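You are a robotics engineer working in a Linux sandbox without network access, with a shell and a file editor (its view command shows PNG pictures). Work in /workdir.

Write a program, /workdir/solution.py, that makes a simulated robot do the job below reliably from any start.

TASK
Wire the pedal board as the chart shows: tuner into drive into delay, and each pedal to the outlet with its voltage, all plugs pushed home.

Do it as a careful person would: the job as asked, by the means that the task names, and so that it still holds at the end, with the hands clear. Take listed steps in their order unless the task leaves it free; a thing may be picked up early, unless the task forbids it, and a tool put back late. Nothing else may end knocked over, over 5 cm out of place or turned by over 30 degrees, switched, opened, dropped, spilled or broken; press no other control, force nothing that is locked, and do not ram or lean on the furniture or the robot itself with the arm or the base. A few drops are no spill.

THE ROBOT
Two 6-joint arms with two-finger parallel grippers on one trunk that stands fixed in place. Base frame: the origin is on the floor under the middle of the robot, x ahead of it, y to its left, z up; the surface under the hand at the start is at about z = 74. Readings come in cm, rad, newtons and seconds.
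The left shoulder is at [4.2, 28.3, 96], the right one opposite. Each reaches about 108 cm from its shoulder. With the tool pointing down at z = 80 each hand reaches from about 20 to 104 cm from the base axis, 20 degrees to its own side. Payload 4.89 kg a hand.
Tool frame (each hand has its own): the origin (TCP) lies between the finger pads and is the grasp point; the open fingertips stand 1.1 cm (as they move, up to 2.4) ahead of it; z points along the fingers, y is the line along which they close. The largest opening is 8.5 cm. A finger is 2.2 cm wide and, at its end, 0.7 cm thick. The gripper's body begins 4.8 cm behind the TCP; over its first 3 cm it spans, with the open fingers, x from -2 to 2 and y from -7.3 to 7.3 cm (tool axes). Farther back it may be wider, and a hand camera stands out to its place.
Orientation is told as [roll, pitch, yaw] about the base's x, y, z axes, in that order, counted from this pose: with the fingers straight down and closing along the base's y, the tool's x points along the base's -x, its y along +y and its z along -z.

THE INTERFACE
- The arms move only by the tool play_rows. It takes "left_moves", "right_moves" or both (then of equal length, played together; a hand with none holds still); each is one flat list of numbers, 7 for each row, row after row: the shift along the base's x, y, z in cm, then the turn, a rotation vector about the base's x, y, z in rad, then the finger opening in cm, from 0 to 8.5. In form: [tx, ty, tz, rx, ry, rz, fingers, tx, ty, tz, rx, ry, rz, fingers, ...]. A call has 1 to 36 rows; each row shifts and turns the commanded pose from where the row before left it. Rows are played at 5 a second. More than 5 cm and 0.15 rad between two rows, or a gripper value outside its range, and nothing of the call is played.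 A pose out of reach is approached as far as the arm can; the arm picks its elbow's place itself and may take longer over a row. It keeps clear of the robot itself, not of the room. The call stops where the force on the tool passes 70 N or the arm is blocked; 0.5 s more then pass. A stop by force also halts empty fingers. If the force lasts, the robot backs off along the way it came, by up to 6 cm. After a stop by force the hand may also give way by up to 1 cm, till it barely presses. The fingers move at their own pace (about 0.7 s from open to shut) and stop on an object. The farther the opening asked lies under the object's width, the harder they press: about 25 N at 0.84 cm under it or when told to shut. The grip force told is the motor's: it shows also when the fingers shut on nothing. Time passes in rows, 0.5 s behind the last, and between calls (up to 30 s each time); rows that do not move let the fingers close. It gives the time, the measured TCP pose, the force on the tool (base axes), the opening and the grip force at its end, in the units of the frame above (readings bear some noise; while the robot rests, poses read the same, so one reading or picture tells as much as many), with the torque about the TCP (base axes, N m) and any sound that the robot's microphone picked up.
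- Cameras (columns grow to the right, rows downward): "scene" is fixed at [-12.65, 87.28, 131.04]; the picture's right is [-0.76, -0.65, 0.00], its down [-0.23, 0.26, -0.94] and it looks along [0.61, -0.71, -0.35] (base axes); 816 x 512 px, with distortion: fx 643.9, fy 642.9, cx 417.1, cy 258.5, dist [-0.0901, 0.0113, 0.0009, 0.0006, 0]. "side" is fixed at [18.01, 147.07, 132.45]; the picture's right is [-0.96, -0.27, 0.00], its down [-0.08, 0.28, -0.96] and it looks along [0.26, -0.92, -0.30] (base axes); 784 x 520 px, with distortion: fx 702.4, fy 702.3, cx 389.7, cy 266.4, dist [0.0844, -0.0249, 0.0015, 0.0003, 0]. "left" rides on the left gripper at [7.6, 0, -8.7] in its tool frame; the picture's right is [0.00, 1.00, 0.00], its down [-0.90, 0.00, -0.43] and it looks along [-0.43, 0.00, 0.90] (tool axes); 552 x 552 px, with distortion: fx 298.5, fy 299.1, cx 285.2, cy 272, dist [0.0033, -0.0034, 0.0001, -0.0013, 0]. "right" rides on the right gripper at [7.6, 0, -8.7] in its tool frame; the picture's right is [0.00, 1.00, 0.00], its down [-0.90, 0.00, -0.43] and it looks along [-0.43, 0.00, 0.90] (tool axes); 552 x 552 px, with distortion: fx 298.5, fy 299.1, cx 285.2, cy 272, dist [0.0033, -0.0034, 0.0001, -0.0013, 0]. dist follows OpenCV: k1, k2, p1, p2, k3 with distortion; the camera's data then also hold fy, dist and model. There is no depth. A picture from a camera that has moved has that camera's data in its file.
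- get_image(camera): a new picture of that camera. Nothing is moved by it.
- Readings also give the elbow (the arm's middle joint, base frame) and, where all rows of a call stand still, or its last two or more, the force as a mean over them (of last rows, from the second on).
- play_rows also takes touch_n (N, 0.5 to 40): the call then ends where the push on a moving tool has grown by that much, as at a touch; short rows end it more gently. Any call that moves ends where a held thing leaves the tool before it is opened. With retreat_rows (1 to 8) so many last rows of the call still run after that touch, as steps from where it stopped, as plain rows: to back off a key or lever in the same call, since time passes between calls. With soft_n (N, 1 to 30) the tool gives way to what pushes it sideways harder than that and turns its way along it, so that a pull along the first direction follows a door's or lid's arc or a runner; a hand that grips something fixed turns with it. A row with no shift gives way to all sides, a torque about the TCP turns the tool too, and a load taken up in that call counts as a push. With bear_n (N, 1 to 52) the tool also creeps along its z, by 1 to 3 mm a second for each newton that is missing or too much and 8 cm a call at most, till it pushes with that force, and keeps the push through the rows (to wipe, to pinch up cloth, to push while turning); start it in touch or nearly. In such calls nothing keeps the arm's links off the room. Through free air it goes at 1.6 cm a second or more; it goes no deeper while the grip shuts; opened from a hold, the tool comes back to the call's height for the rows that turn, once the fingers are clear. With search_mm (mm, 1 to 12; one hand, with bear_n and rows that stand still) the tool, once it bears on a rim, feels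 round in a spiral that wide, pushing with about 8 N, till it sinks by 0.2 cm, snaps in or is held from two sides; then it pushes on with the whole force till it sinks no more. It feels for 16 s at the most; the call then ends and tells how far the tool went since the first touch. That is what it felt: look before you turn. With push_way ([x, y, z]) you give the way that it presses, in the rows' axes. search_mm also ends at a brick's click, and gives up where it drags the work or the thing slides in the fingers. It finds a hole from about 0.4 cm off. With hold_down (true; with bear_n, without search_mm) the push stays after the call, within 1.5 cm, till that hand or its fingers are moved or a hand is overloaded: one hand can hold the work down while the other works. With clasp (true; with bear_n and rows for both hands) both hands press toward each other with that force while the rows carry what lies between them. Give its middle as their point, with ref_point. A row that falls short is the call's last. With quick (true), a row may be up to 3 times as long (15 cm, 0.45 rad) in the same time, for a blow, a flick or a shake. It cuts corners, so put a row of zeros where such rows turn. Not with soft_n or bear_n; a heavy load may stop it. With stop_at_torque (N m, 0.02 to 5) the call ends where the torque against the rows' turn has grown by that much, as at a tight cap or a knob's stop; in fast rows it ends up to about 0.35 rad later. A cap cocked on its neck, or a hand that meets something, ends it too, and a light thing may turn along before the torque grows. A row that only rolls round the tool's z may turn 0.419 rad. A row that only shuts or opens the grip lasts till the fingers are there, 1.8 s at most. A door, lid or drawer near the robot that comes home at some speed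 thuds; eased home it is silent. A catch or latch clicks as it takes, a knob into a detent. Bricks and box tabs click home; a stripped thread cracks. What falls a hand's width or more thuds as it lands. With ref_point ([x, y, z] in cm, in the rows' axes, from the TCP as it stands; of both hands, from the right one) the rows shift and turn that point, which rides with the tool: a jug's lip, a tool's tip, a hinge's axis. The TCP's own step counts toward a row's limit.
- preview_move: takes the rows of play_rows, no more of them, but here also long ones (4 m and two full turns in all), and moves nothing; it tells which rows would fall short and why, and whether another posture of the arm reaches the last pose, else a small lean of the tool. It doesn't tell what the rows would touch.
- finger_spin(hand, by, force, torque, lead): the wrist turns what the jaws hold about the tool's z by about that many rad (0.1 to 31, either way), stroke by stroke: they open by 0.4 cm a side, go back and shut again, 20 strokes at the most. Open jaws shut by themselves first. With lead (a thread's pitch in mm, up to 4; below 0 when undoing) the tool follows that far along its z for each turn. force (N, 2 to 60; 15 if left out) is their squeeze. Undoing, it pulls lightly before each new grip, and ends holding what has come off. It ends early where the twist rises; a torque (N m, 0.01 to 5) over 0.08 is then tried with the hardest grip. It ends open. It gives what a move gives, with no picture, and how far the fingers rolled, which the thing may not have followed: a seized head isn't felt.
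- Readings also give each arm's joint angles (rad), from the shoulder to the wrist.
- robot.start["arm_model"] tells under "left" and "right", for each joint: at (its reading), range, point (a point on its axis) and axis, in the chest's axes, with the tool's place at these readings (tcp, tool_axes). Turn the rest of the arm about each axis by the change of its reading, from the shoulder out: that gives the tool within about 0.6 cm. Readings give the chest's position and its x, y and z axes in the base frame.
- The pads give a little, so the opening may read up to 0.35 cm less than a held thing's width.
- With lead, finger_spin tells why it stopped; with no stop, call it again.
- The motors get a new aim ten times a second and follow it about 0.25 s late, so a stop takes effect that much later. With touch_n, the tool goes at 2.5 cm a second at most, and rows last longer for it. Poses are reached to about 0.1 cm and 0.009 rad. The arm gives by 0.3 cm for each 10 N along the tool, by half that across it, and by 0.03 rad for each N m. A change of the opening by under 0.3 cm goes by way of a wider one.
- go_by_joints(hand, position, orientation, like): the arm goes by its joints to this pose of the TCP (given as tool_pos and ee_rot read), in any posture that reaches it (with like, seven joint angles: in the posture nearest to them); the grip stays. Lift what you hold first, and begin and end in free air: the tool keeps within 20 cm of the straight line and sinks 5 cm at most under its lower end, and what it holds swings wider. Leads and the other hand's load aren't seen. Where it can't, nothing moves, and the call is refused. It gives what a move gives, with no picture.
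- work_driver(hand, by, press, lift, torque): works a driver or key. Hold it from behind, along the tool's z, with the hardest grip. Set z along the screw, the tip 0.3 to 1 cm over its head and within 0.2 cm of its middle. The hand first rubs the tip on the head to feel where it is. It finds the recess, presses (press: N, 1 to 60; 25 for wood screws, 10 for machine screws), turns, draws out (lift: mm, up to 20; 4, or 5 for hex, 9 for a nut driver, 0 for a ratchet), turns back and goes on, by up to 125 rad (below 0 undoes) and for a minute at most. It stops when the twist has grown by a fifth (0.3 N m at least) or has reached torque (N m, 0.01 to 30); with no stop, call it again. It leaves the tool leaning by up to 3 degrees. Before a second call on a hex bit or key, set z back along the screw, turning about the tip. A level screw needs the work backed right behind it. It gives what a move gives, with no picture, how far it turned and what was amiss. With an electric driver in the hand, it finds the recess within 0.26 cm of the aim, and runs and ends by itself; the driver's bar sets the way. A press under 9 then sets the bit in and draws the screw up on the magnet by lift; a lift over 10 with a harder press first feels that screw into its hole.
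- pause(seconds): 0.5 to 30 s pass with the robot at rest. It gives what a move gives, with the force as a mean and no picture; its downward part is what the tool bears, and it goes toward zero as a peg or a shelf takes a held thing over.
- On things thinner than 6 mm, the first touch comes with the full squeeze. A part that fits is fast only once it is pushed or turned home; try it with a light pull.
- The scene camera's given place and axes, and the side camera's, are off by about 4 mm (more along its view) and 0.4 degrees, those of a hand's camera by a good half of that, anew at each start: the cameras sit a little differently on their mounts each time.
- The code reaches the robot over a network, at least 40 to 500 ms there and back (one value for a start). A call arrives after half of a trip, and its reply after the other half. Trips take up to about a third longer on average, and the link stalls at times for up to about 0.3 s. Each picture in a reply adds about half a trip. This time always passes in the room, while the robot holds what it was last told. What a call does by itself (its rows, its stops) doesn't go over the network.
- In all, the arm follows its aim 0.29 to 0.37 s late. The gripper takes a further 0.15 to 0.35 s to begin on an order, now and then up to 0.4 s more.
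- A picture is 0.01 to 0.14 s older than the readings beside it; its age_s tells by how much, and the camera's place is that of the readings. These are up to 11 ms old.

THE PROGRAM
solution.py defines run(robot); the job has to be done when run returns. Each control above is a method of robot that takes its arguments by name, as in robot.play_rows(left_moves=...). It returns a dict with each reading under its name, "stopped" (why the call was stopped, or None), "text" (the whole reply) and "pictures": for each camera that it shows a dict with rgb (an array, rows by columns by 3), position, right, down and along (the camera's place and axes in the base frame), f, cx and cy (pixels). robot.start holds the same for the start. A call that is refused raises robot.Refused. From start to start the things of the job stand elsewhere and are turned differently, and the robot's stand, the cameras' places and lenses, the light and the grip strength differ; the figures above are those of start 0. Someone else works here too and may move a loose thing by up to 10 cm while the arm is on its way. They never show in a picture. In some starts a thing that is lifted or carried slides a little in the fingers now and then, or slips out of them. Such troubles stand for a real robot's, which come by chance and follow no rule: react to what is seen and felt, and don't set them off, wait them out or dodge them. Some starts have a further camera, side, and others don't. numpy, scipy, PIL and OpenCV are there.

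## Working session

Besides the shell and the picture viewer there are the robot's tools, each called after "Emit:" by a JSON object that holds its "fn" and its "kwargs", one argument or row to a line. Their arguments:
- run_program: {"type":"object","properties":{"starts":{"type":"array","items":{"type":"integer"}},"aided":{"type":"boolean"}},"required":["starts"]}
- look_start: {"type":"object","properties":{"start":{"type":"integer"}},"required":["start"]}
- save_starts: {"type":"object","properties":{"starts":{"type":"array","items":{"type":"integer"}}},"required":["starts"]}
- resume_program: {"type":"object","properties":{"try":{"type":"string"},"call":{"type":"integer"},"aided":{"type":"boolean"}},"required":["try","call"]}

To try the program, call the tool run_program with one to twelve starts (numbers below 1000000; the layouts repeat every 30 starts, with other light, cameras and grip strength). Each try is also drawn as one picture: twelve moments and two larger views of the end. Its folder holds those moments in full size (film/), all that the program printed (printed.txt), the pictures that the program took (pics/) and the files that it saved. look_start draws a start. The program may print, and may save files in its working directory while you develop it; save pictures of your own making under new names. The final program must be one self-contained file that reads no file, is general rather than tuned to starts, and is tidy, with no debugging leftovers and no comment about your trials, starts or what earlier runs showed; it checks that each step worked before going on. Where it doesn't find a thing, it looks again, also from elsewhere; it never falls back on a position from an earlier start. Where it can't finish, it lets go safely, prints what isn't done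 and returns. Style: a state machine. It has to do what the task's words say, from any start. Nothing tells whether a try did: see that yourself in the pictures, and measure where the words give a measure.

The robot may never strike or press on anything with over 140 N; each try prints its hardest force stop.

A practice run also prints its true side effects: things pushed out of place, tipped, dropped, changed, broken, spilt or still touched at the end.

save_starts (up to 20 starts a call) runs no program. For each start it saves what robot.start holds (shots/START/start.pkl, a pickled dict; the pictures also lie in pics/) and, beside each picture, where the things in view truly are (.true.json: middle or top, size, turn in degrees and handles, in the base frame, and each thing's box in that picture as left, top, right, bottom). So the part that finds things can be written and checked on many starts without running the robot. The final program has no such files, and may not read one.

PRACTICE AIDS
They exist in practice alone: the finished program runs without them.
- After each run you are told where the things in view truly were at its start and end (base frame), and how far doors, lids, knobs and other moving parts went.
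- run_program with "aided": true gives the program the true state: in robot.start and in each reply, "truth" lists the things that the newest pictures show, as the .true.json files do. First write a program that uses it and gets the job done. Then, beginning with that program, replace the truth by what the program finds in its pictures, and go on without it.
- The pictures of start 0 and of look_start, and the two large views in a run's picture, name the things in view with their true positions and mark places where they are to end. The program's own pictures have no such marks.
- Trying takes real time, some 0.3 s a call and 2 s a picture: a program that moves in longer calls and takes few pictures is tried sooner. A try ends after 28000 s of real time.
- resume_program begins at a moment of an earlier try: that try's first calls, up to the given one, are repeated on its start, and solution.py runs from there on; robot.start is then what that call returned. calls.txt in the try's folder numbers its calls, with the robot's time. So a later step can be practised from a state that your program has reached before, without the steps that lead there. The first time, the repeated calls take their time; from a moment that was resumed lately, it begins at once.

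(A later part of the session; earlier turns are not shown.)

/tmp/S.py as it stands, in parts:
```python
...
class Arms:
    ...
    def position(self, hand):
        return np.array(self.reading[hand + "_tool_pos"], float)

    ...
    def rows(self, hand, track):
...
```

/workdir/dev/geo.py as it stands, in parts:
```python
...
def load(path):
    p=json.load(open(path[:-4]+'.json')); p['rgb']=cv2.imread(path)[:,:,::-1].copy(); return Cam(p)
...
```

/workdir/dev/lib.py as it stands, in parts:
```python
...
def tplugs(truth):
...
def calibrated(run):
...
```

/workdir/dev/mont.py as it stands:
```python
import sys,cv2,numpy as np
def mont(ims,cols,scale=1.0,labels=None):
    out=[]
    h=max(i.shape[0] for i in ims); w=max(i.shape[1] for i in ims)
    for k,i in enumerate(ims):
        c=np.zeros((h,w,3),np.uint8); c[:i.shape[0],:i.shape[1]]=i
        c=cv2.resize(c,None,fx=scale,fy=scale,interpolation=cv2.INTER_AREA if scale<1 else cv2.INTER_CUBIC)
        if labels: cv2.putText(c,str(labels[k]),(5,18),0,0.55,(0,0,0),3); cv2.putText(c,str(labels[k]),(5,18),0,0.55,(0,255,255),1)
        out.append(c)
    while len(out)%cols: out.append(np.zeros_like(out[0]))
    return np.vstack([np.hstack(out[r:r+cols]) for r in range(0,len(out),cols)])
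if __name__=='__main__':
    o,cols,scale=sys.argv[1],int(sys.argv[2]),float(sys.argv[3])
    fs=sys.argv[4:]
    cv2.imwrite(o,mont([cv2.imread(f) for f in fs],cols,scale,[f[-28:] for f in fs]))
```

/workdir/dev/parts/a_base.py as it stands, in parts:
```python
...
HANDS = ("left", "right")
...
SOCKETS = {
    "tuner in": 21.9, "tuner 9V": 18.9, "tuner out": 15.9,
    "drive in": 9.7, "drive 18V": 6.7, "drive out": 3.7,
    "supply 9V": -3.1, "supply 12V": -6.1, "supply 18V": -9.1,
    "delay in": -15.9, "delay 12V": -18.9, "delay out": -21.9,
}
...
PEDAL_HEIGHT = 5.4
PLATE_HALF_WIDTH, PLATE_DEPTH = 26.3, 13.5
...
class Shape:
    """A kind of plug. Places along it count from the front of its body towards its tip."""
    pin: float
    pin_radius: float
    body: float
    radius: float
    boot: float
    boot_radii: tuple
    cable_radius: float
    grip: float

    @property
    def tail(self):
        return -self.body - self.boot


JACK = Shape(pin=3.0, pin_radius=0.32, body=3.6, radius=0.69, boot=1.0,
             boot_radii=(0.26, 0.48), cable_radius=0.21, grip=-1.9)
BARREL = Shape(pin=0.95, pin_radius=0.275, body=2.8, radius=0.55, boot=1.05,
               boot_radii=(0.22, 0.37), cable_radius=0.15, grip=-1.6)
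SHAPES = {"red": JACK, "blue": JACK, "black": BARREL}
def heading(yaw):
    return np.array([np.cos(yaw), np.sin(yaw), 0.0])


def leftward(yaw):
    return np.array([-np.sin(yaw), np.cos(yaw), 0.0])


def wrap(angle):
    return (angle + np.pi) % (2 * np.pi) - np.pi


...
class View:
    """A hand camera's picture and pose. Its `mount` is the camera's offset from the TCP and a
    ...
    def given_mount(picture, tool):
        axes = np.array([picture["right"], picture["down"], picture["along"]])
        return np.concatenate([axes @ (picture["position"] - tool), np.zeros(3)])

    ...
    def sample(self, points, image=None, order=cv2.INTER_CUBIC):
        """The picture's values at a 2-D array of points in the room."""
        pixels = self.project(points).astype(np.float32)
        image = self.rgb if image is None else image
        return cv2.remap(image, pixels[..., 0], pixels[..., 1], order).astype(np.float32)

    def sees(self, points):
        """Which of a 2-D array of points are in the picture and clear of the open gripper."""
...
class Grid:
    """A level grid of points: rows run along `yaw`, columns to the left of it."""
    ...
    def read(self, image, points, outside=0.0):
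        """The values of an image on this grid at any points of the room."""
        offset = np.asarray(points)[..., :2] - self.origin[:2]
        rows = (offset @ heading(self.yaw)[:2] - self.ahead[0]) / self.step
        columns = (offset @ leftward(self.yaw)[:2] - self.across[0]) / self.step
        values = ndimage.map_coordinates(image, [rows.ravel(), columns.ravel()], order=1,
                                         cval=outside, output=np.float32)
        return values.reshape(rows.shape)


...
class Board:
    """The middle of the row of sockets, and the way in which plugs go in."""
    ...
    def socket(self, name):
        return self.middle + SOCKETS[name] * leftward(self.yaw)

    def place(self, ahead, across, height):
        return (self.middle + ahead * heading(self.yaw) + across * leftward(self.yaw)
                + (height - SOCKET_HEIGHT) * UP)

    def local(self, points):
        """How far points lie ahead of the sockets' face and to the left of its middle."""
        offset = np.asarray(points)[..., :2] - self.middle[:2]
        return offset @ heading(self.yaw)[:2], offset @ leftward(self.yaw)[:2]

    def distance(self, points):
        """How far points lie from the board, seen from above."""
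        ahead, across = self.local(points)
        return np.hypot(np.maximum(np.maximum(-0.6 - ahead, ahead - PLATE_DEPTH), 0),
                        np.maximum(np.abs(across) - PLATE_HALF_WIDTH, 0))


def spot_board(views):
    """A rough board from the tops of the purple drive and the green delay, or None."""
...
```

View /workdir/dev/m1.png

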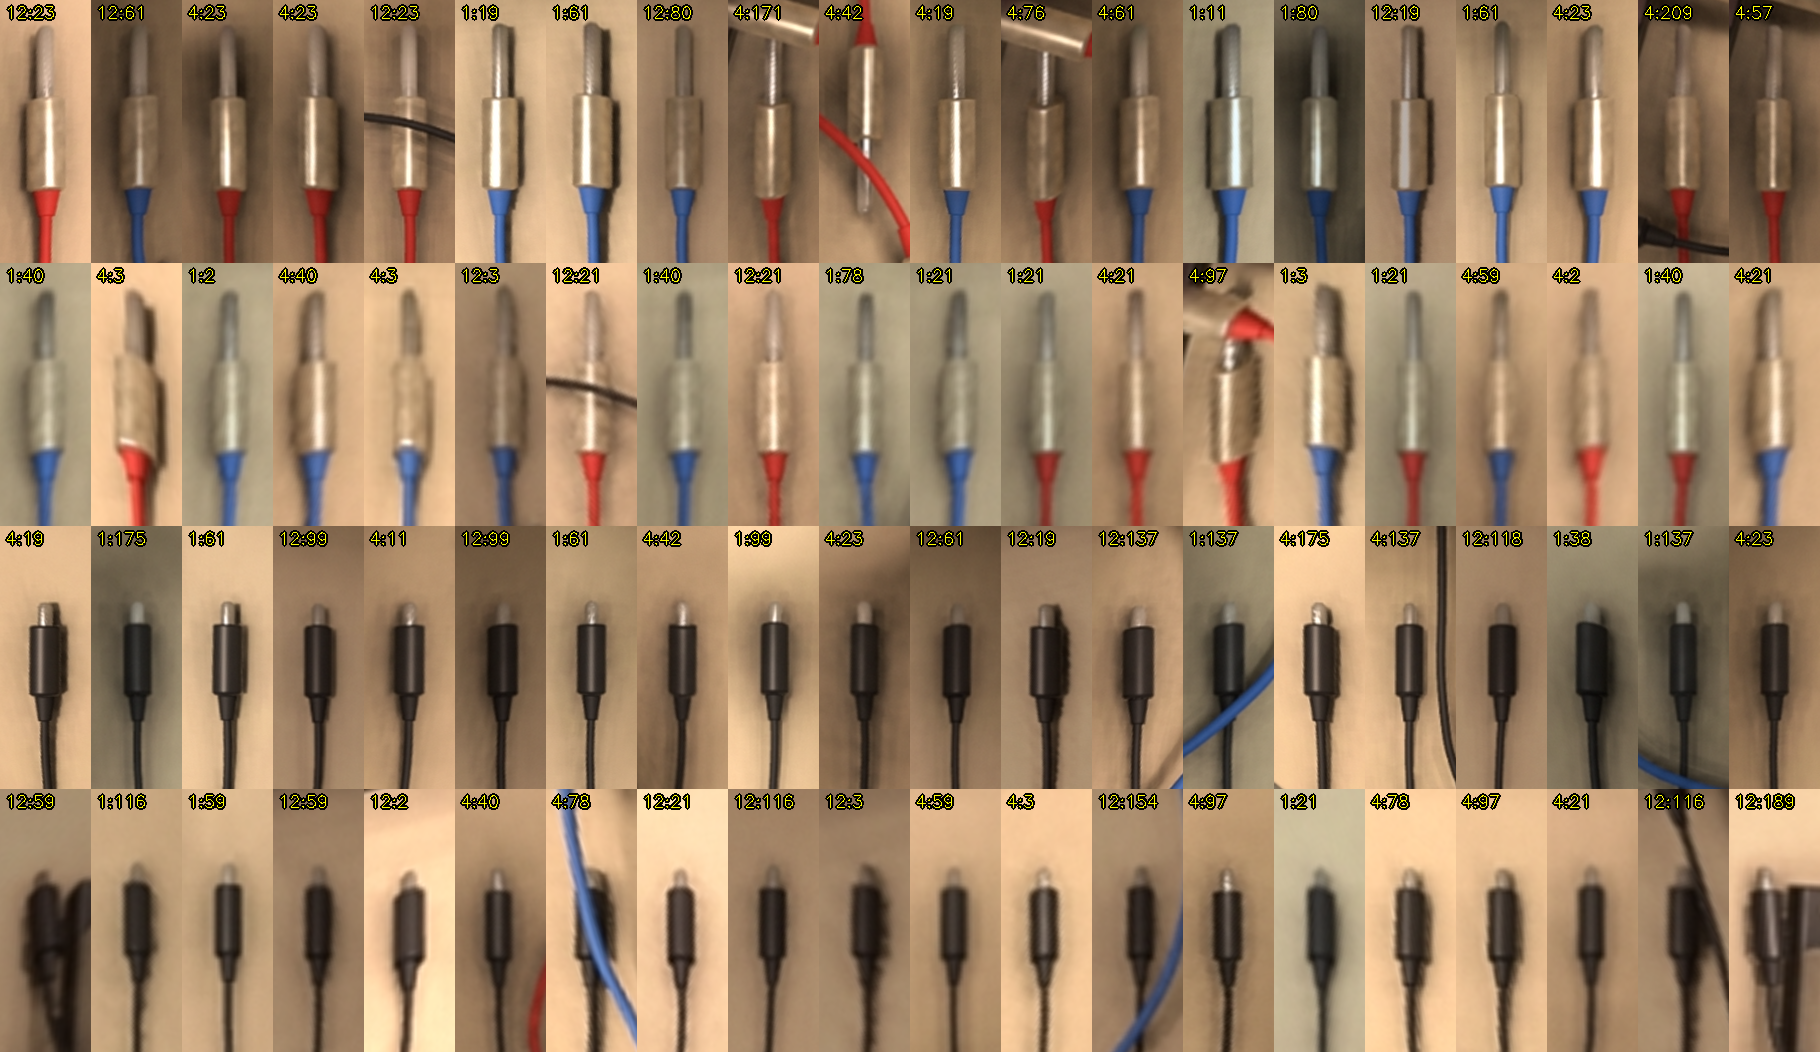

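```bash
cd /workdir; cat > dev/parts/b_leads.py <<'E'


# ---------------------------------------------------------------------------------------------
# The leads
# ---------------------------------------------------------------------------------------------

@dataclass
class Plug:
    """A loose plug: the front of its body, and the way its tip points."""
    colour: str
    front: np.ndarray
    yaw: float
    score: float = 0.0

    @property
    def shape(self):
        return SHAPES[self.colour]

    def at(self, along):
        return self.front + along * heading(self.yaw)


def patch(along, across, step=0.2):
    """Points (along, across) that fill two ranges; `across` is mirrored to both sides."""
    alongs, acrosses = (np.linspace(*span, int(np.ptp(span) / step + 1.5)) for span in (along, across))
    return np.array([(a, b) for a in alongs for b in np.unique([acrosses, -acrosses])])


# How plugs look from above: the shade, its weight, and where along and across the plug it shows.
LOOKS = {
    BARREL: (("own", 0.6, patch((-2.65, -0.15), (0.0, 0.4))),
             ("own", 0.25, patch((-0.35, -0.15), (0.0, 0.4))),
             ("own", 0.2, patch((-4.8, -2.9), (0.0, 0.0))),
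             ("own", -0.3, patch((-2.65, -0.15), (0.72, 0.92))),
             ("own", -0.35, patch((0.15, 1.35), (0.0, 0.4), 0.3)),
             ("own", -0.2, patch((-4.2, -3.0), (0.55, 0.55)))),
    JACK: (("own", 0.45, patch((-4.1, -3.72), (0.0, 0.33), 0.12)),
           ("own", 0.3, patch((-6.4, -4.2), (0.0, 0.1))),
           ("own", -0.6, patch((-3.48, -2.9), (0.0, 0.33), 0.12)),
           ("own", -0.25, patch((-6.0, -4.7), (0.42, 0.62))),
           ("own", -0.2, patch((-4.3, -3.7), (0.65, 0.65))),
           ("black", -0.3, patch((-3.4, -0.4), (0.0, 0.2))),
           ("steel", 0.3, patch((0.3, 2.7), (0.0, 0.2))),
           ("steel", -0.3, patch((0.3, 2.7), (0.5, 0.7)))),
}


def laid_out(points, poses):
    """The places (x, y) of `points` (along, across) for each of `poses` (x, y, yaw)."""
    cos, sin = np.cos(poses[:, 2:]), np.sin(poses[:, 2:])
    return np.stack([poses[:, :1] + cos * points[:, 0] - sin * points[:, 1],
                     poses[:, 1:2] + sin * points[:, 0] + cos * points[:, 1]], axis=-1)


def lattice(*spans):
    return np.stack(np.meshgrid(*spans, indexing="ij"), axis=-1).reshape(-1, len(spans))


def ramp(values, low, high):
    return np.clip((values - low) / (high - low), 0, 1).astype(np.float32)


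class Table:
    """A view laid flat on the table: how black, red, blue or steel grey each place is."""

    def __init__(self, view, board):
        self.view, self.board = view, board
        height = view.position[2] - board.table
        ahead, across = board.local(view.position)
        step = height / 360
        self.grid = Grid(board.place(0, across, 0.6), board.yaw,
                         (ahead - 0.8 * height, min(ahead + 1.2 * height, PLATE_DEPTH)), (-height, height), step)
        points = self.grid.points
        self.seen = view.sees(points)
        for level in (0.0, 0.5 * PEDAL_HEIGHT, PEDAL_HEIGHT):
            self.seen &= board.distance(points + (view.position - points) * level / height) > 0
        rgb = np.clip(view.sample(points), 0, 255)
        usual = np.percentile(rgb[self.seen], 70, axis=0)
        ground = cv2.medianBlur(np.uint8(np.where(self.seen[..., None], rgb, usual)), int(2.5 / step) * 2 + 1)
        red, green, blue = np.moveaxis((rgb + 4) / (ground + 4.0), -1, 0)
        brightest = np.maximum(np.maximum(red, green), blue)
        shades = {"black": ramp(1 - brightest, 0.2, 0.65),
                  "red": ramp((red - green) / (brightest + 0.1), 0.1, 0.55),
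                  "blue": ramp((blue - red) / (brightest + 0.1), 0.25, 0.65),
                  "steel": ramp((blue - red) / (brightest + 0.1), 0.03, 0.18)}
        shades["steel"] *= 1 - np.maximum(shades["blue"], shades["black"] ** 2)
        self.shades = {name: shade * self.seen for name, shade in shades.items()}

    def apparent(self, point):
        """Where on the grid a point above the table shows."""
        ray = point - self.view.position
        return self.view.position + ray * (self.grid.origin[2] - self.view.position[2]) / ray[2]

    def likeness(self, colour, poses):
        return sum(weight * self.grid.read(self.shades[colour if shade == "own" else shade],
                                           laid_out(points, poses)).mean(axis=1)
                   for shade, weight, points in LOOKS[SHAPES[colour]])

    def plugs(self, colour, filled):
        """The loose plugs of one colour, likeliest first; `filled` names the sockets that hold one."""
        shape = SHAPES[colour]
        anchor, width = (-shape.body / 2, 0.3) if shape is BARREL else (-shape.body - 0.3, 0.15)
        stride = int(round(0.25 / self.grid.step))
        thick = cv2.GaussianBlur(self.shades[colour], (0, 0), width / self.grid.step)[::stride, ::stride]
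        spots = self.grid.points[::stride, ::stride][thick > 0.55][:, :2]
        yaws = np.arange(-np.pi, np.pi, np.pi / 16)
        poses = np.array([(*(spot - anchor * heading(yaw)[:2]), yaw) for spot in spots for yaw in yaws]).reshape(-1, 3)
        scores = self.likeness(colour, poses)
        seated = [self.apparent(self.board.socket(name) + anchor * heading(self.board.yaw)) for name in filled]
        found = []
        while len(scores) and scores.max() > 0.35:
            plug = self.refined(colour, poses[np.argmax(scores)], anchor)
            middle = plug.at(anchor)
            apart = np.linalg.norm(laid_out(np.array([[anchor, 0]]), poses)[:, 0] - middle[:2], axis=1) > 1.0
            apart[np.argmax(scores)] = False
            poses, scores = poses[apart], scores[apart]
            others = [other.at(anchor) for other in found]
            if abs(wrap(plug.yaw - self.board.yaw)) < 0.4:
                others += seated
            if plug.score > 0.45 and all(np.linalg.norm((middle - other)[:2]) > 1.0 for other in others):
                found.append(plug)
        return sorted(found, key=lambda plug: -plug.score)

    def refined(self, colour, pose, anchor):
        """The plug that fits best near a pose (x, y, yaw); it is turned about its point `anchor`."""
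        steps = lattice(*[np.arange(-2, 3)] * 3)
        for size in (0.12, 0.06, 0.03):
            middles = laid_out(steps[:, :2] * size + [anchor, 0], pose[None])[0]
            yaws = pose[2] + steps[:, 2] * size / 2
            poses = np.column_stack([middles - anchor * np.column_stack([np.cos(yaws), np.sin(yaws)]), yaws])
            scores = self.likeness(colour, poses)
            pose = poses[np.argmax(scores)]
        front = np.array([*pose[:2], self.board.table + SHAPES[colour].radius])
        return Plug(colour, front, wrap(pose[2]), float(scores.max()))
E
python3 - <<'E'
s=open('/workdir/dev/parts/a_base.py').read()
s=s.replace('''        values = ndimage.map_coordinates(image, [rows.ravel(), columns.ravel()], order=1,
                                         cval=outside, output=np.float32)
        return values.reshape(rows.shape)''','''        values = ndimage.map_coordinates(image, [rows.ravel(), columns.ravel()], order=1,
                                         cval=outside, output=np.float32)
        return values.reshape(rows.shape)''')
E
cat > dev/t7.py <<'E'
import sys; sys.path.insert(0,'/workdir/dev')
from lib import *
import json,time
def data():
    for s in range(20):
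        st=pickle.load(open(f'shots/{s}/start.pkl','rb'))
        vs={}
        for h in HANDS:
            p=st['pictures'][h]; tool=np.array(st[h+'_tool_pos']); vs[h]=View(p,tool,View.given_mount(p,tool))
        b=spot_board(list(vs.values()))
        X0=min((66.5,71.5,76.5,81.5,86.5),key=lambda x:abs(x-b.middle[0]+1)); Y=min((2.1,-2.9,-7.9),key=lambda y:abs(y-b.middle[1]+0.7))
        b=Board(np.array([X0,Y,77.4]),0.0)
        tr=[]
        for f in glob.glob(f'shots/{s}/pics/*.true.json'):
            t=json.load(open(f)); t=t if isinstance(t,list) else t.get('things',t)
            if len(t)>len(tr): tr=t
        for h in HANDS: yield f's{s}{h[0]}',vs[h],b,tr,False
    for r in ('004_start1','004_start4','004_start12'):
        V,b=calibrated(r)
        for v in V:
            if v['reading'][v['hand']+'_gripper_width']>8 and abs(v['reading'][v['hand']+'_ee_rot'][1])<0.1: yield r[9:]+':'+str(v['n']),v['view'],b,v['truth'],True
if __name__=='__main__':
    err={}; bad=[]; T=0;n=0; ts={'black':[],'red':[],'blue':[]}
    for tag,v,b,tr,cal in data():
        tp=tplugs(tr); filled=[s for s in SOCKETS if any(np.linalg.norm(p['front']-b.socket(s))<0.7 for p in tp)]
        t=time.time(); tb=Table(v,b); found=[p for c in SHAPES for p in tb.plugs(c,filled)]; T+=time.time()-t; n+=1
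        used=set()
        def crop(front,yaw,lab):
            g=Grid(front,yaw,(-8,5),(-4,4),0.06); bad.append((np.uint8(np.clip(v.sample(g.points),0,255))[::-1,::-1,::-1],lab))
        for p in tp:
            if p['c'][2]>75.6: continue
            sh=SHAPES[p['col']]; cen=lambda q:q.at((q.shape.pin+q.shape.tail)/2)
            m=[i for i,q in enumerate(found) if q.shape is sh and np.linalg.norm((cen(q)-p['c'])[:2])<1.5]
            vis=tb.grid.read(tb.seen.astype('f4'),p['front']+np.linspace(sh.tail-1,sh.pin,9)[:,None]*heading(p['yaw'])).min()>0.9
            if m:
                q=min((found[i] for i in m),key=lambda q:np.linalg.norm(cen(q)-p['c'])); used.add([i for i in m if found[i] is q][0])
                dy=wrap(q.yaw-p['yaw']); d=cen(q)-p['c']
                if vis: ts[q.colour].append(q.score)
                if abs(dy)>0.25: crop(q.front,q.yaw,f'{tag} yaw{dy:.1f} {q.score:.2f}')
                elif cal and vis: err.setdefault((sh is JACK,v.position[2]<100),[]).append([d@heading(q.yaw),d@leftward(q.yaw),np.degrees(dy)])
            elif vis: crop(p['front'],p['yaw'],f'{tag} miss')
        for i,q in enumerate(found):
            if i not in used: crop(q.front,q.yaw,f'{tag} F{q.colour[:3]} {q.score:.2f}')
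    print(n,T/n,len(bad))
    for k,e in err.items(): e=np.array(e); print('jack,close',k,len(e),e.mean(0).round(2),e.std(0).round(2),abs(e).max(0).round(2))
    for c in ts: print(c,len(ts[c]),np.percentile(ts[c],[0,2,10,50,90]).round(2))
    cv2.imwrite('dev/m1.png',mont([x[0] for x in bad[:70]],14,1,[x[1] for x in bad[:70]]))
E
sed -i 's/0,0.55,(0,0,0),3/0,0.42,(0,0,0),3/; s/0,0.55,(0,255,255),1/0,0.42,(0,255,255),1/; s/(5,18)/(2,14)/g' dev/mont.py; time python3 dev/t7.py
```

```text
145 1.360209581769746 1323
jack,close (True, np.False_) 54 [ 0.01 -0.02  0.12] [0.15 0.08 1.12] [0.47 0.17 3.06]
jack,close (False, np.False_) 114 [-0.02 -0.02  0.33] [0.14 0.16 2.52] [ 0.92  0.66 12.39]
jack,close (True, np.True_) 38 [-0.06 -0.02 -0.01] [0.14 0.09 0.97] [0.47 0.25 2.95]
jack,close (False, np.True_) 58 [ 0.03 -0.03  0.16] [0.16 0.16 2.77] [0.77 0.52 8.42]
black 302 [0.46 0.67 0.73 0.87 0.97]
red 96 [0.59 0.6  0.66 0.79 0.91]
blue 95 [0.56 0.57 0.61 0.7  0.86]
real	3m37.161s
user	2m31.352s
sys	1m1.832s
```

View /workdir/dev/m1.png

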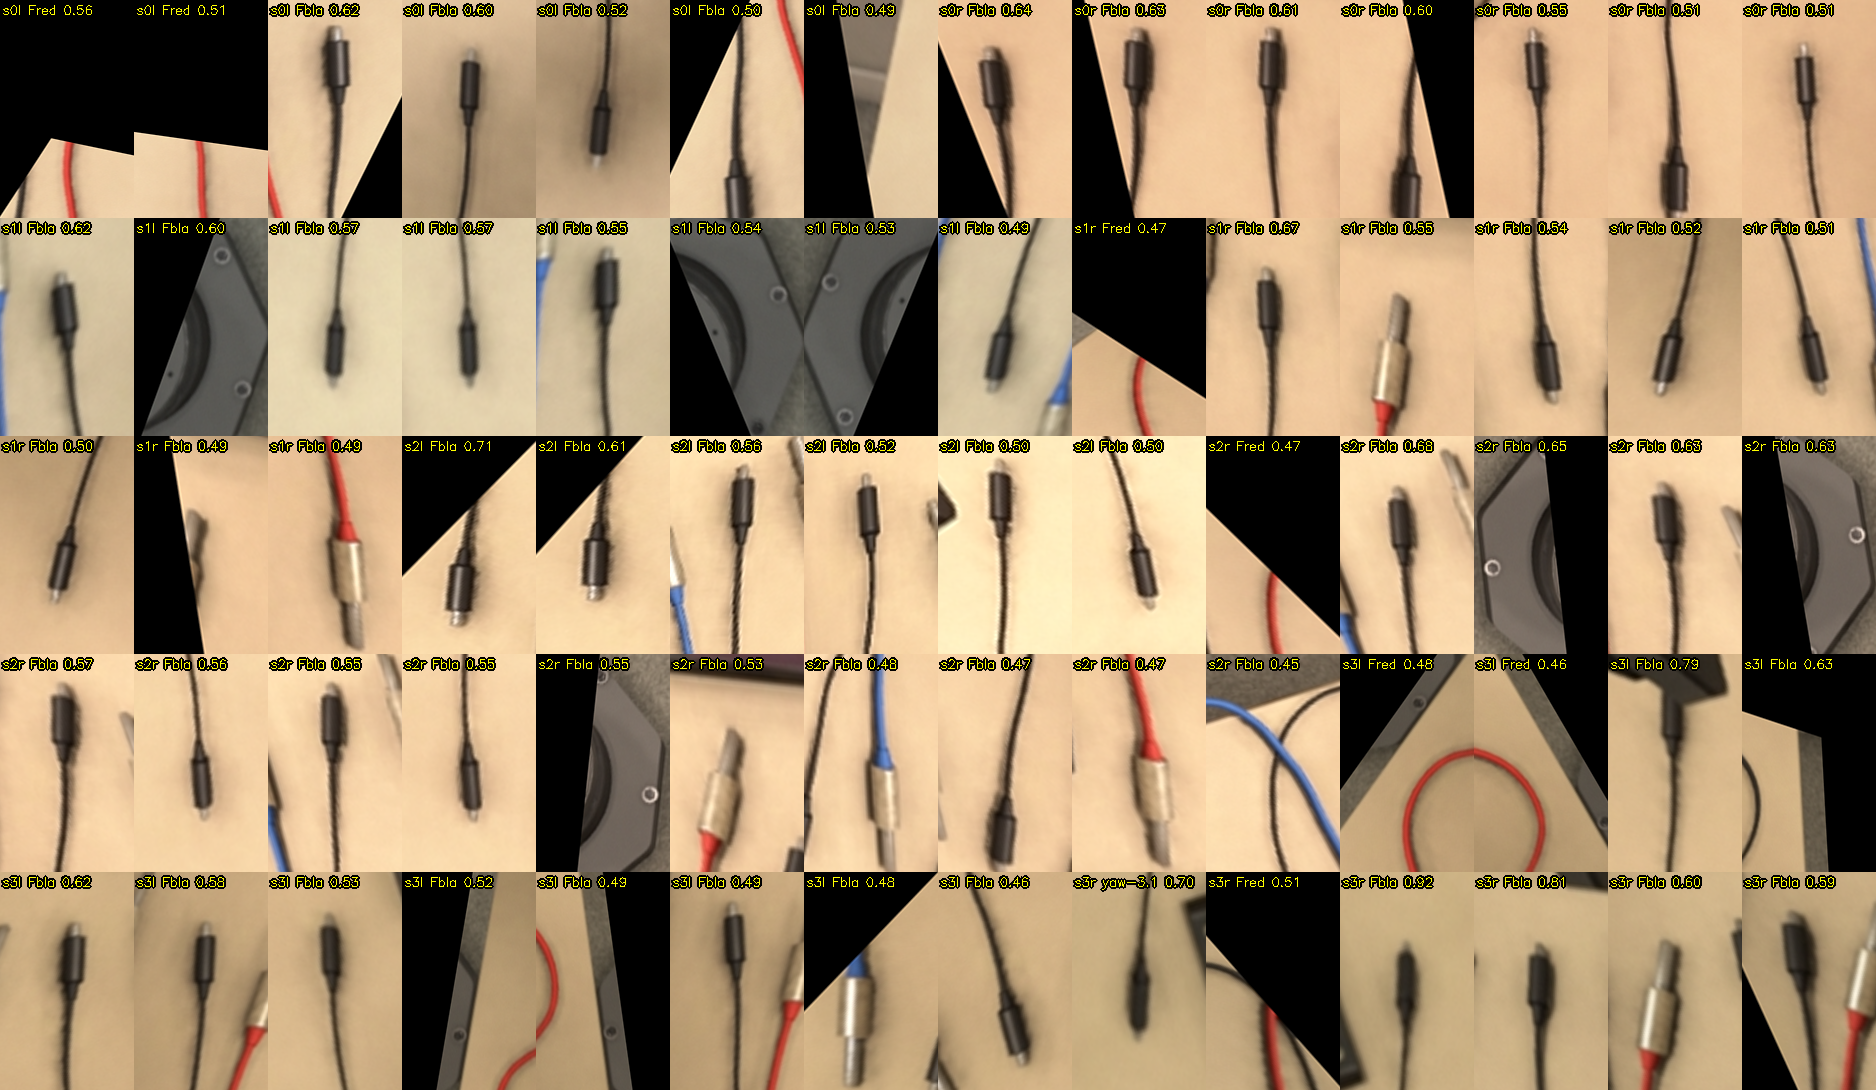

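```bash
cd /workdir; python3 - <<'E'
s=open('dev/parts/b_leads.py').read()
old=s[s.index('    def plugs(self'):s.index('    def refined(')]
new='''    def plugs(self, colour, filled):
        """The loose plugs of one colour, likeliest first; `filled` names the sockets that hold one."""
        shape = SHAPES[colour]
        stride = int(round(0.25 / self.grid.step))
        thick = cv2.GaussianBlur(self.shades[colour], (0, 0), 0.5 * shape.mark_radius / self.grid.step)
        spots = self.grid.points[::stride, ::stride][(thick * self.wood)[::stride, ::stride] > 0.7][:, :2]
        poses = lattice(np.arange(len(spots)), np.arange(-np.pi, np.pi, np.pi / 16))
        poses = np.column_stack([spots[poses[:, 0].astype(int)], poses[:, 1]])
        scores = self.likeness(colour, poses)
        found = []
        while len(scores) and scores.max() > 0.4:
            plug = self.refined(colour, poses[np.argmax(scores)])
            apart = plug.distance(poses[:, :2]) > 0.7
            apart[np.argmax(scores)] = False
            poses, scores = poses[apart], scores[apart]
            if plug.score > 0.52 and all(other.distance(plug.at(shape.mark)) > 0.6 for other in found):
                found.append(plug)
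        seated = [self.apparent(self.board.socket(name) + shape.mark * heading(self.board.yaw)) for name in filled]
        return sorted((plug for plug in found if abs(wrap(plug.yaw - self.board.yaw)) > 0.4
                       or all(plug.distance(place) > 0.6 for place in seated)), key=lambda plug: -plug.score)

    def refined(self, colour, pose):
        """The plug that fits best near a pose: the place of its mark (x, y), and its yaw."""
        for size in (0.12, 0.06, 0.03):
            poses = pose + lattice(*[np.arange(-2, 3)] * 3) * size * [1, 1, 0.5]
            scores = self.likeness(colour, poses)
            pose = poses[np.argmax(scores)]
        shape = SHAPES[colour]
        front = np.array([*pose[:2], self.board.table + shape.radius]) - shape.mark * heading(pose[2])
        return Plug(colour, front, wrap(pose[2]), float(scores.max()))
'''
s=s[:s.index('    def plugs(self')]+new
s=s.replace('''        return sum(weight * self.grid.read(self.shades[colour if shade == "own" else shade],
                                           laid_out(points, poses)).mean(axis=1)
                   for shade, weight, points in LOOKS[SHAPES[colour]])''','''        shape = SHAPES[colour]
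        return sum(weight * self.grid.read(self.shades[colour if shade == "own" else shade],
                                           laid_out(points - [shape.mark, 0], poses)).mean(axis=1)
                   for shade, weight, points in LOOKS[shape])''')
s=s.replace('''        return self.front + along * heading(self.yaw)
''','''        return self.front + along * heading(self.yaw)

    def distance(self, points):
        """How far points lie from the plug's axis, between its tip and the start of its cable."""
        offset = np.asarray(points)[..., :2] - self.front[:2]
        along = offset @ heading(self.yaw)[:2]
        return np.hypot(along - np.clip(along, self.shape.tail - 1.0, self.shape.pin), offset @ leftward(self.yaw)[:2])
''')
s=s.replace('"black": ramp(1 - brightest, 0.2, 0.65)','"black": ramp(1 - brightest, 0.25, 0.65)')
s=s.replace('''        self.shades = {name: shade * self.seen for name, shade in shades.items()}
''','''        self.shades = {name: shade * self.seen for name, shade in shades.items()}
        self.shades["unseen"] = np.float32(~self.seen)
        self.wood = self.seen & (ground.max(axis=2) > 0.55 * usual.max())
''')
s=s.replace('''             ("own", -0.2, patch((-4.2, -3.0), (0.55, 0.55)))),''','''             ("own", -0.2, patch((-4.2, -3.0), (0.55, 0.55))),
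             ("unseen", -0.5, patch((-2.8, 0.6), (0.0, 0.8), 0.4))),''')
s=s.replace('''           ("steel", -0.3, patch((0.3, 2.7), (0.5, 0.7)))),''','''           ("steel", -0.3, patch((0.3, 2.7), (0.5, 0.7))),
           ("unseen", -0.6, patch((-3.6, -1.0), (0.0, 0.4), 0.4))),''')
open('dev/parts/b_leads.py','w').write(s)
s=open('dev/parts/a_base.py').read()
s=s.replace('''    grip: float
''','''    grip: float
    mark: float             # the middle of its thickest coloured part
    mark_radius: float
''')
s=s.replace('grip=-1.9)','grip=-1.9, mark=-3.95, mark_radius=0.4)').replace('grip=-1.6)','grip=-1.6, mark=-1.4, mark_radius=0.55)')
open('dev/parts/a_base.py','w').write(s)
s=open('dev/t7.py').read()
s=s.replace('''        tr=[]
        for f in glob.glob(f'shots/{s}/pics/*.true.json'):
            t=json.load(open(f)); t=t if isinstance(t,list) else t.get('things',t)
            if len(t)>len(tr): tr=t
        for h in HANDS: yield f's{s}{h[0]}',vs[h],b,tr,False''','''        for h in HANDS:
            t=json.load(open(f'shots/{s}/pics/000_{h}.true.json')); t=t if isinstance(t,list) else t.get('things',t)
            yield f's{s}{h[0]}',vs[h],b,t,False''')
s=s.replace("print(n,T/n,len(bad))","print(n,T/n,len(bad)); bad.sort(key=lambda x:-(9 if 'miss' in x[1] else float(x[1].split()[-1])))")
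open('dev/t7.py','w').write(s)
E
export OMP_NUM_THREADS=1 OPENBLAS_NUM_THREADS=1; time python3 dev/t7.py
```

```text
145 0.7007283260082376 113
jack,close (True, np.False_) 54 [ 0.02 -0.02  0.15] [0.15 0.08 1.11] [0.46 0.17 3.06]
jack,close (False, np.False_) 112 [-0.13 -0.    0.7 ] [0.28 0.18 2.69] [ 0.92  0.67 13.25]
jack,close (True, np.True_) 37 [-0.06 -0.02  0.05] [0.14 0.09 0.9 ] [0.48 0.22 2.55]
jack,close (False, np.True_) 48 [-0.19 -0.04 -0.04] [0.43 0.17 3.02] [1.35 0.43 7.59]
black 290 [0.53 0.57 0.69 0.88 0.98]
red 95 [0.59 0.6  0.66 0.79 0.91]
blue 95 [0.56 0.57 0.61 0.7  0.86]
real	1m49.758s
user	1m19.738s
sys	0m29.117s
```

View /workdir/dev/m1.png

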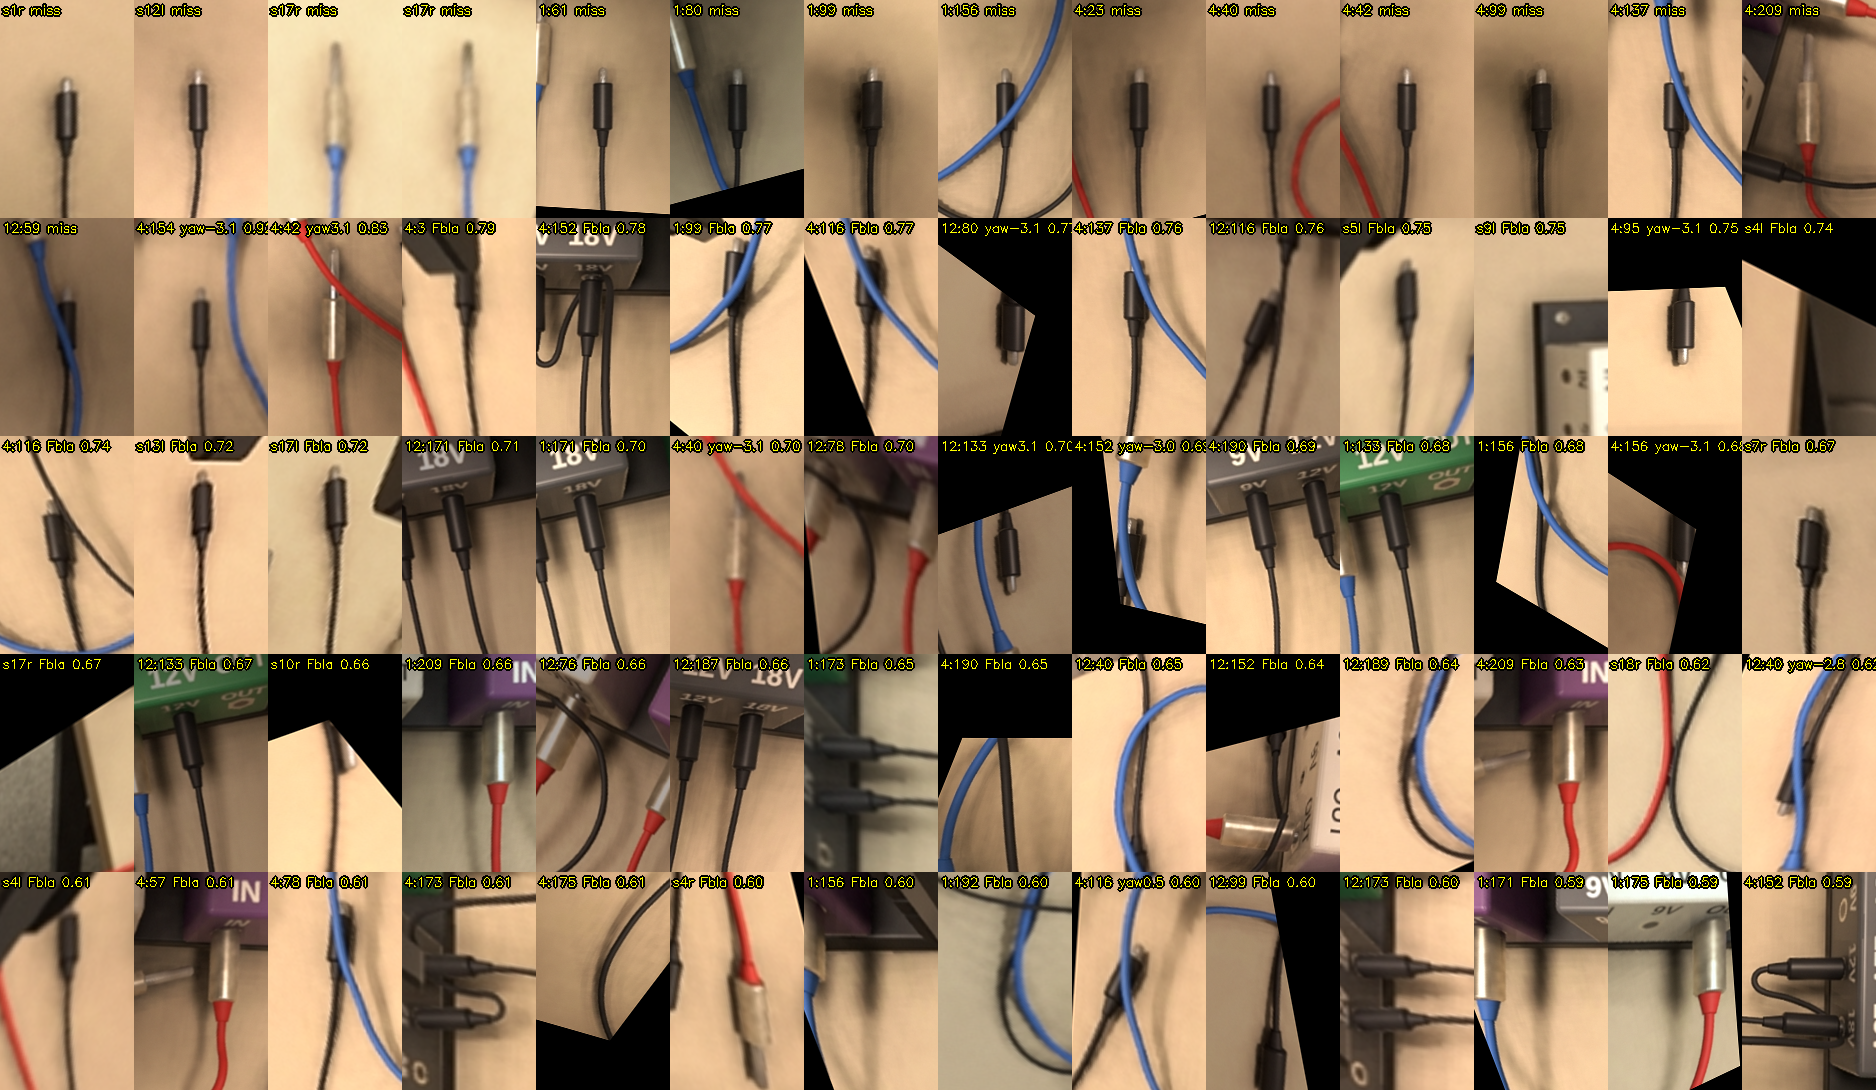

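```bash
cd /workdir; cat > dev/t8.py <<'E'
import sys; sys.path.insert(0,'/workdir/dev')
from lib import *
from t7 import data
want=['s1r','s12l','s17r','1:61','4:23','1:99','1:156','4:137','1:209','12:59','4:116','12:116']
rows=[]
for tag,v,b,tr,cal in data():
    if tag not in want: continue
    tb=Table(v,b)
    pts=tb.grid.points; rgb=np.clip(v.sample(pts),0,255)
    for p in tplugs(tr):
        if p['c'][2]>75.6 or (p['col']!='black' and tag!='s17r'): continue
        g=Grid(p['front'],p['yaw'],(-7,4),(-2.5,2.5),0.07)
        if not v.sees(g.points[20:-20,20:-20]).all(): continue
        im=np.uint8(np.clip(v.sample(g.points),0,255))[::-1,::-1,::-1]
        sh=np.uint8(255*tb.grid.read(tb.shades[p['col']],g.points))[::-1,::-1]
        mark=p['front']+SHAPES[p['col']].mark*heading(p['yaw'])
        sc=tb.refined(p['col'],np.array([*mark[:2],p['yaw']])).score
        rows.append((np.hstack([im,cv2.cvtColor(sh,cv2.COLOR_GRAY2BGR)]),f'{tag} {sc:.2f}'))
cv2.imwrite('dev/m1.png',mont([r[0] for r in rows],12,1,[r[1] for r in rows]))
E
python3 dev/t8.py
```

```text
(no output)
```

View /workdir/dev/m1.png

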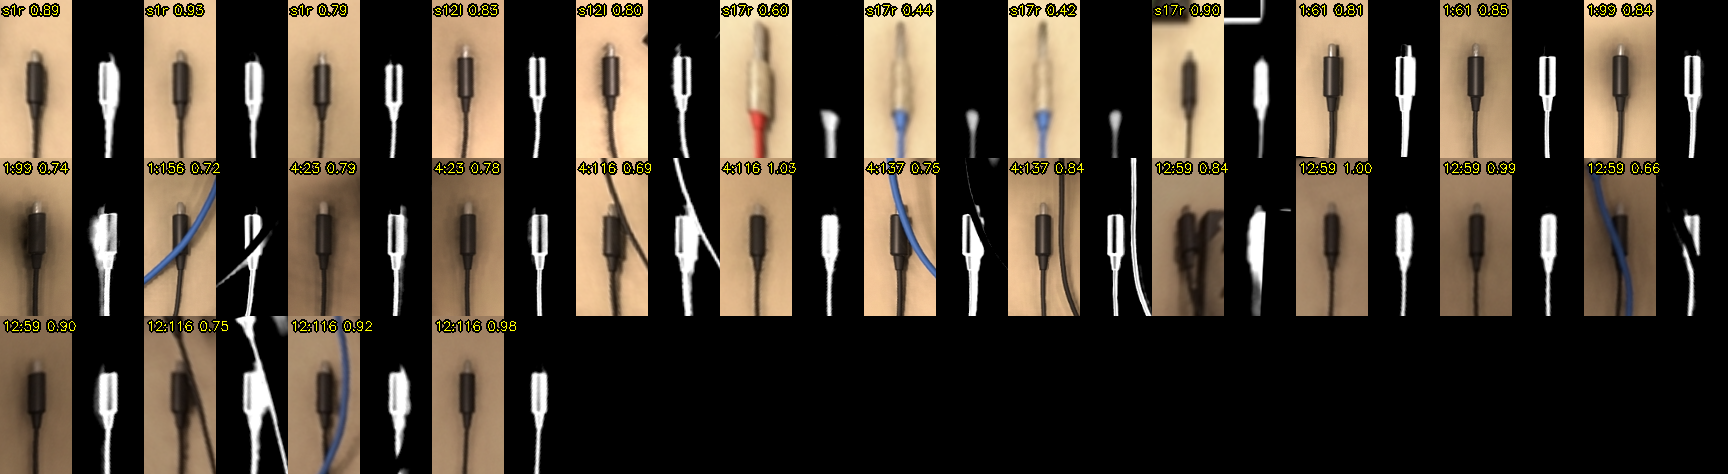

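```bash
cd /workdir; cat > dev/t8.py <<'E'
import sys; sys.path.insert(0,'/workdir/dev')
from lib import *
from t7 import data
S={}
for tag,v,b,tr,cal in data():
    tb=Table(v,b)
    for p in tplugs(tr):
        if p['c'][2]>75.0: continue
        sh=SHAPES[p['col']]; mark=p['front']+sh.mark*heading(p['yaw'])
        q=tb.refined(p['col'],np.array([*mark[:2],p['yaw']]))
        g=Grid(q.front,q.yaw,(-7,4),(-2.5,2.5),0.1)
        if not v.sees(g.points[5:-5,10:-10]).all() or q.score<0.4: continue
        im=np.clip(v.sample(g.points),0,255); gr=np.median(im.reshape(-1,3),axis=0)
        A,B=np.meshgrid(g.ahead,g.across,indexing='ij'); B=abs(B)
        def add(n,m): S.setdefault(n,[]).append(np.c_[im[m],np.tile(gr,(m.sum(),1))][::3])
        if sh is BARREL:
            add('body',(A>-2.5)&(A<-0.3)&(B<0.35)); add('cable',(A>-5)&(A<-4.1)&(B<0.05))
            add('shadow',(A>-2.5)&(A<-0.3)&(B>0.7)&(B<1.1)&(im[...,0]<0.6*gr[0]))
        else:
            add(p['col'],(A>-6)&(A<-3.8)&(B<0.11)); add('pin',(A>0.4)&(A<2.6)&(B<0.15)); add('metal',(A>-3.3)&(A<-0.3)&(B<0.55))
pickle.dump({k:np.vstack(v) for k,v in S.items()},open('/tmp/col.pkl','wb'))
E
python3 dev/t8.py; python3 - <<'E'
import pickle,numpy as np,cv2
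S=pickle.load(open('/tmp/col.pkl','rb'))
im=np.full((600,1500,3),255,np.uint8)
C=dict(body=(0,0,0),cable=(120,0,120),shadow=(0,140,255),red=(0,0,255),blue=(255,0,0),pin=(0,160,0),metal=(200,200,0))
for k in ('metal','body','shadow','pin','red','blue','cable'):
    d=S[k][np.random.rand(len(S[k]))<4000/len(S[k])]; r=(d[:,:3]+4)/(d[:,3:]+4)
    for x,y in zip(r[:,0],r[:,2]): cv2.circle(im,(int(min(x,1.4)*500),int(599-min(y,1.95)*300)),1,C[k],-1)
    raw=(d[:,2]-d[:,0])/(d[:,2]+d[:,0]+10); 
    for x,y in zip(r[:,0],(r[:,2]-r[:,0])/(r[:,2]+r[:,0])): cv2.circle(im,(750+int(min(x,1.4)*500),int(300-y*380)),1,C[k],-1)
for t in np.arange(0,1.5,0.2): 
    for o in(0,750): cv2.line(im,(o+int(t*500),0),(o+int(t*500),600),(220,220,220))
for t in np.arange(0,2,0.2): cv2.line(im,(0,int(599-t*300)),(700,int(599-t*300)),(220,220,220))
for t in np.arange(-0.8,0.8,0.1): cv2.line(im,(750,int(300-t*380)),(1500,int(300-t*380)),(220,220,220) if abs(t)>0.01 else (0,0,0))
cv2.imwrite('/workdir/dev/m1.png',im)
E
```

```text
(no output)
```

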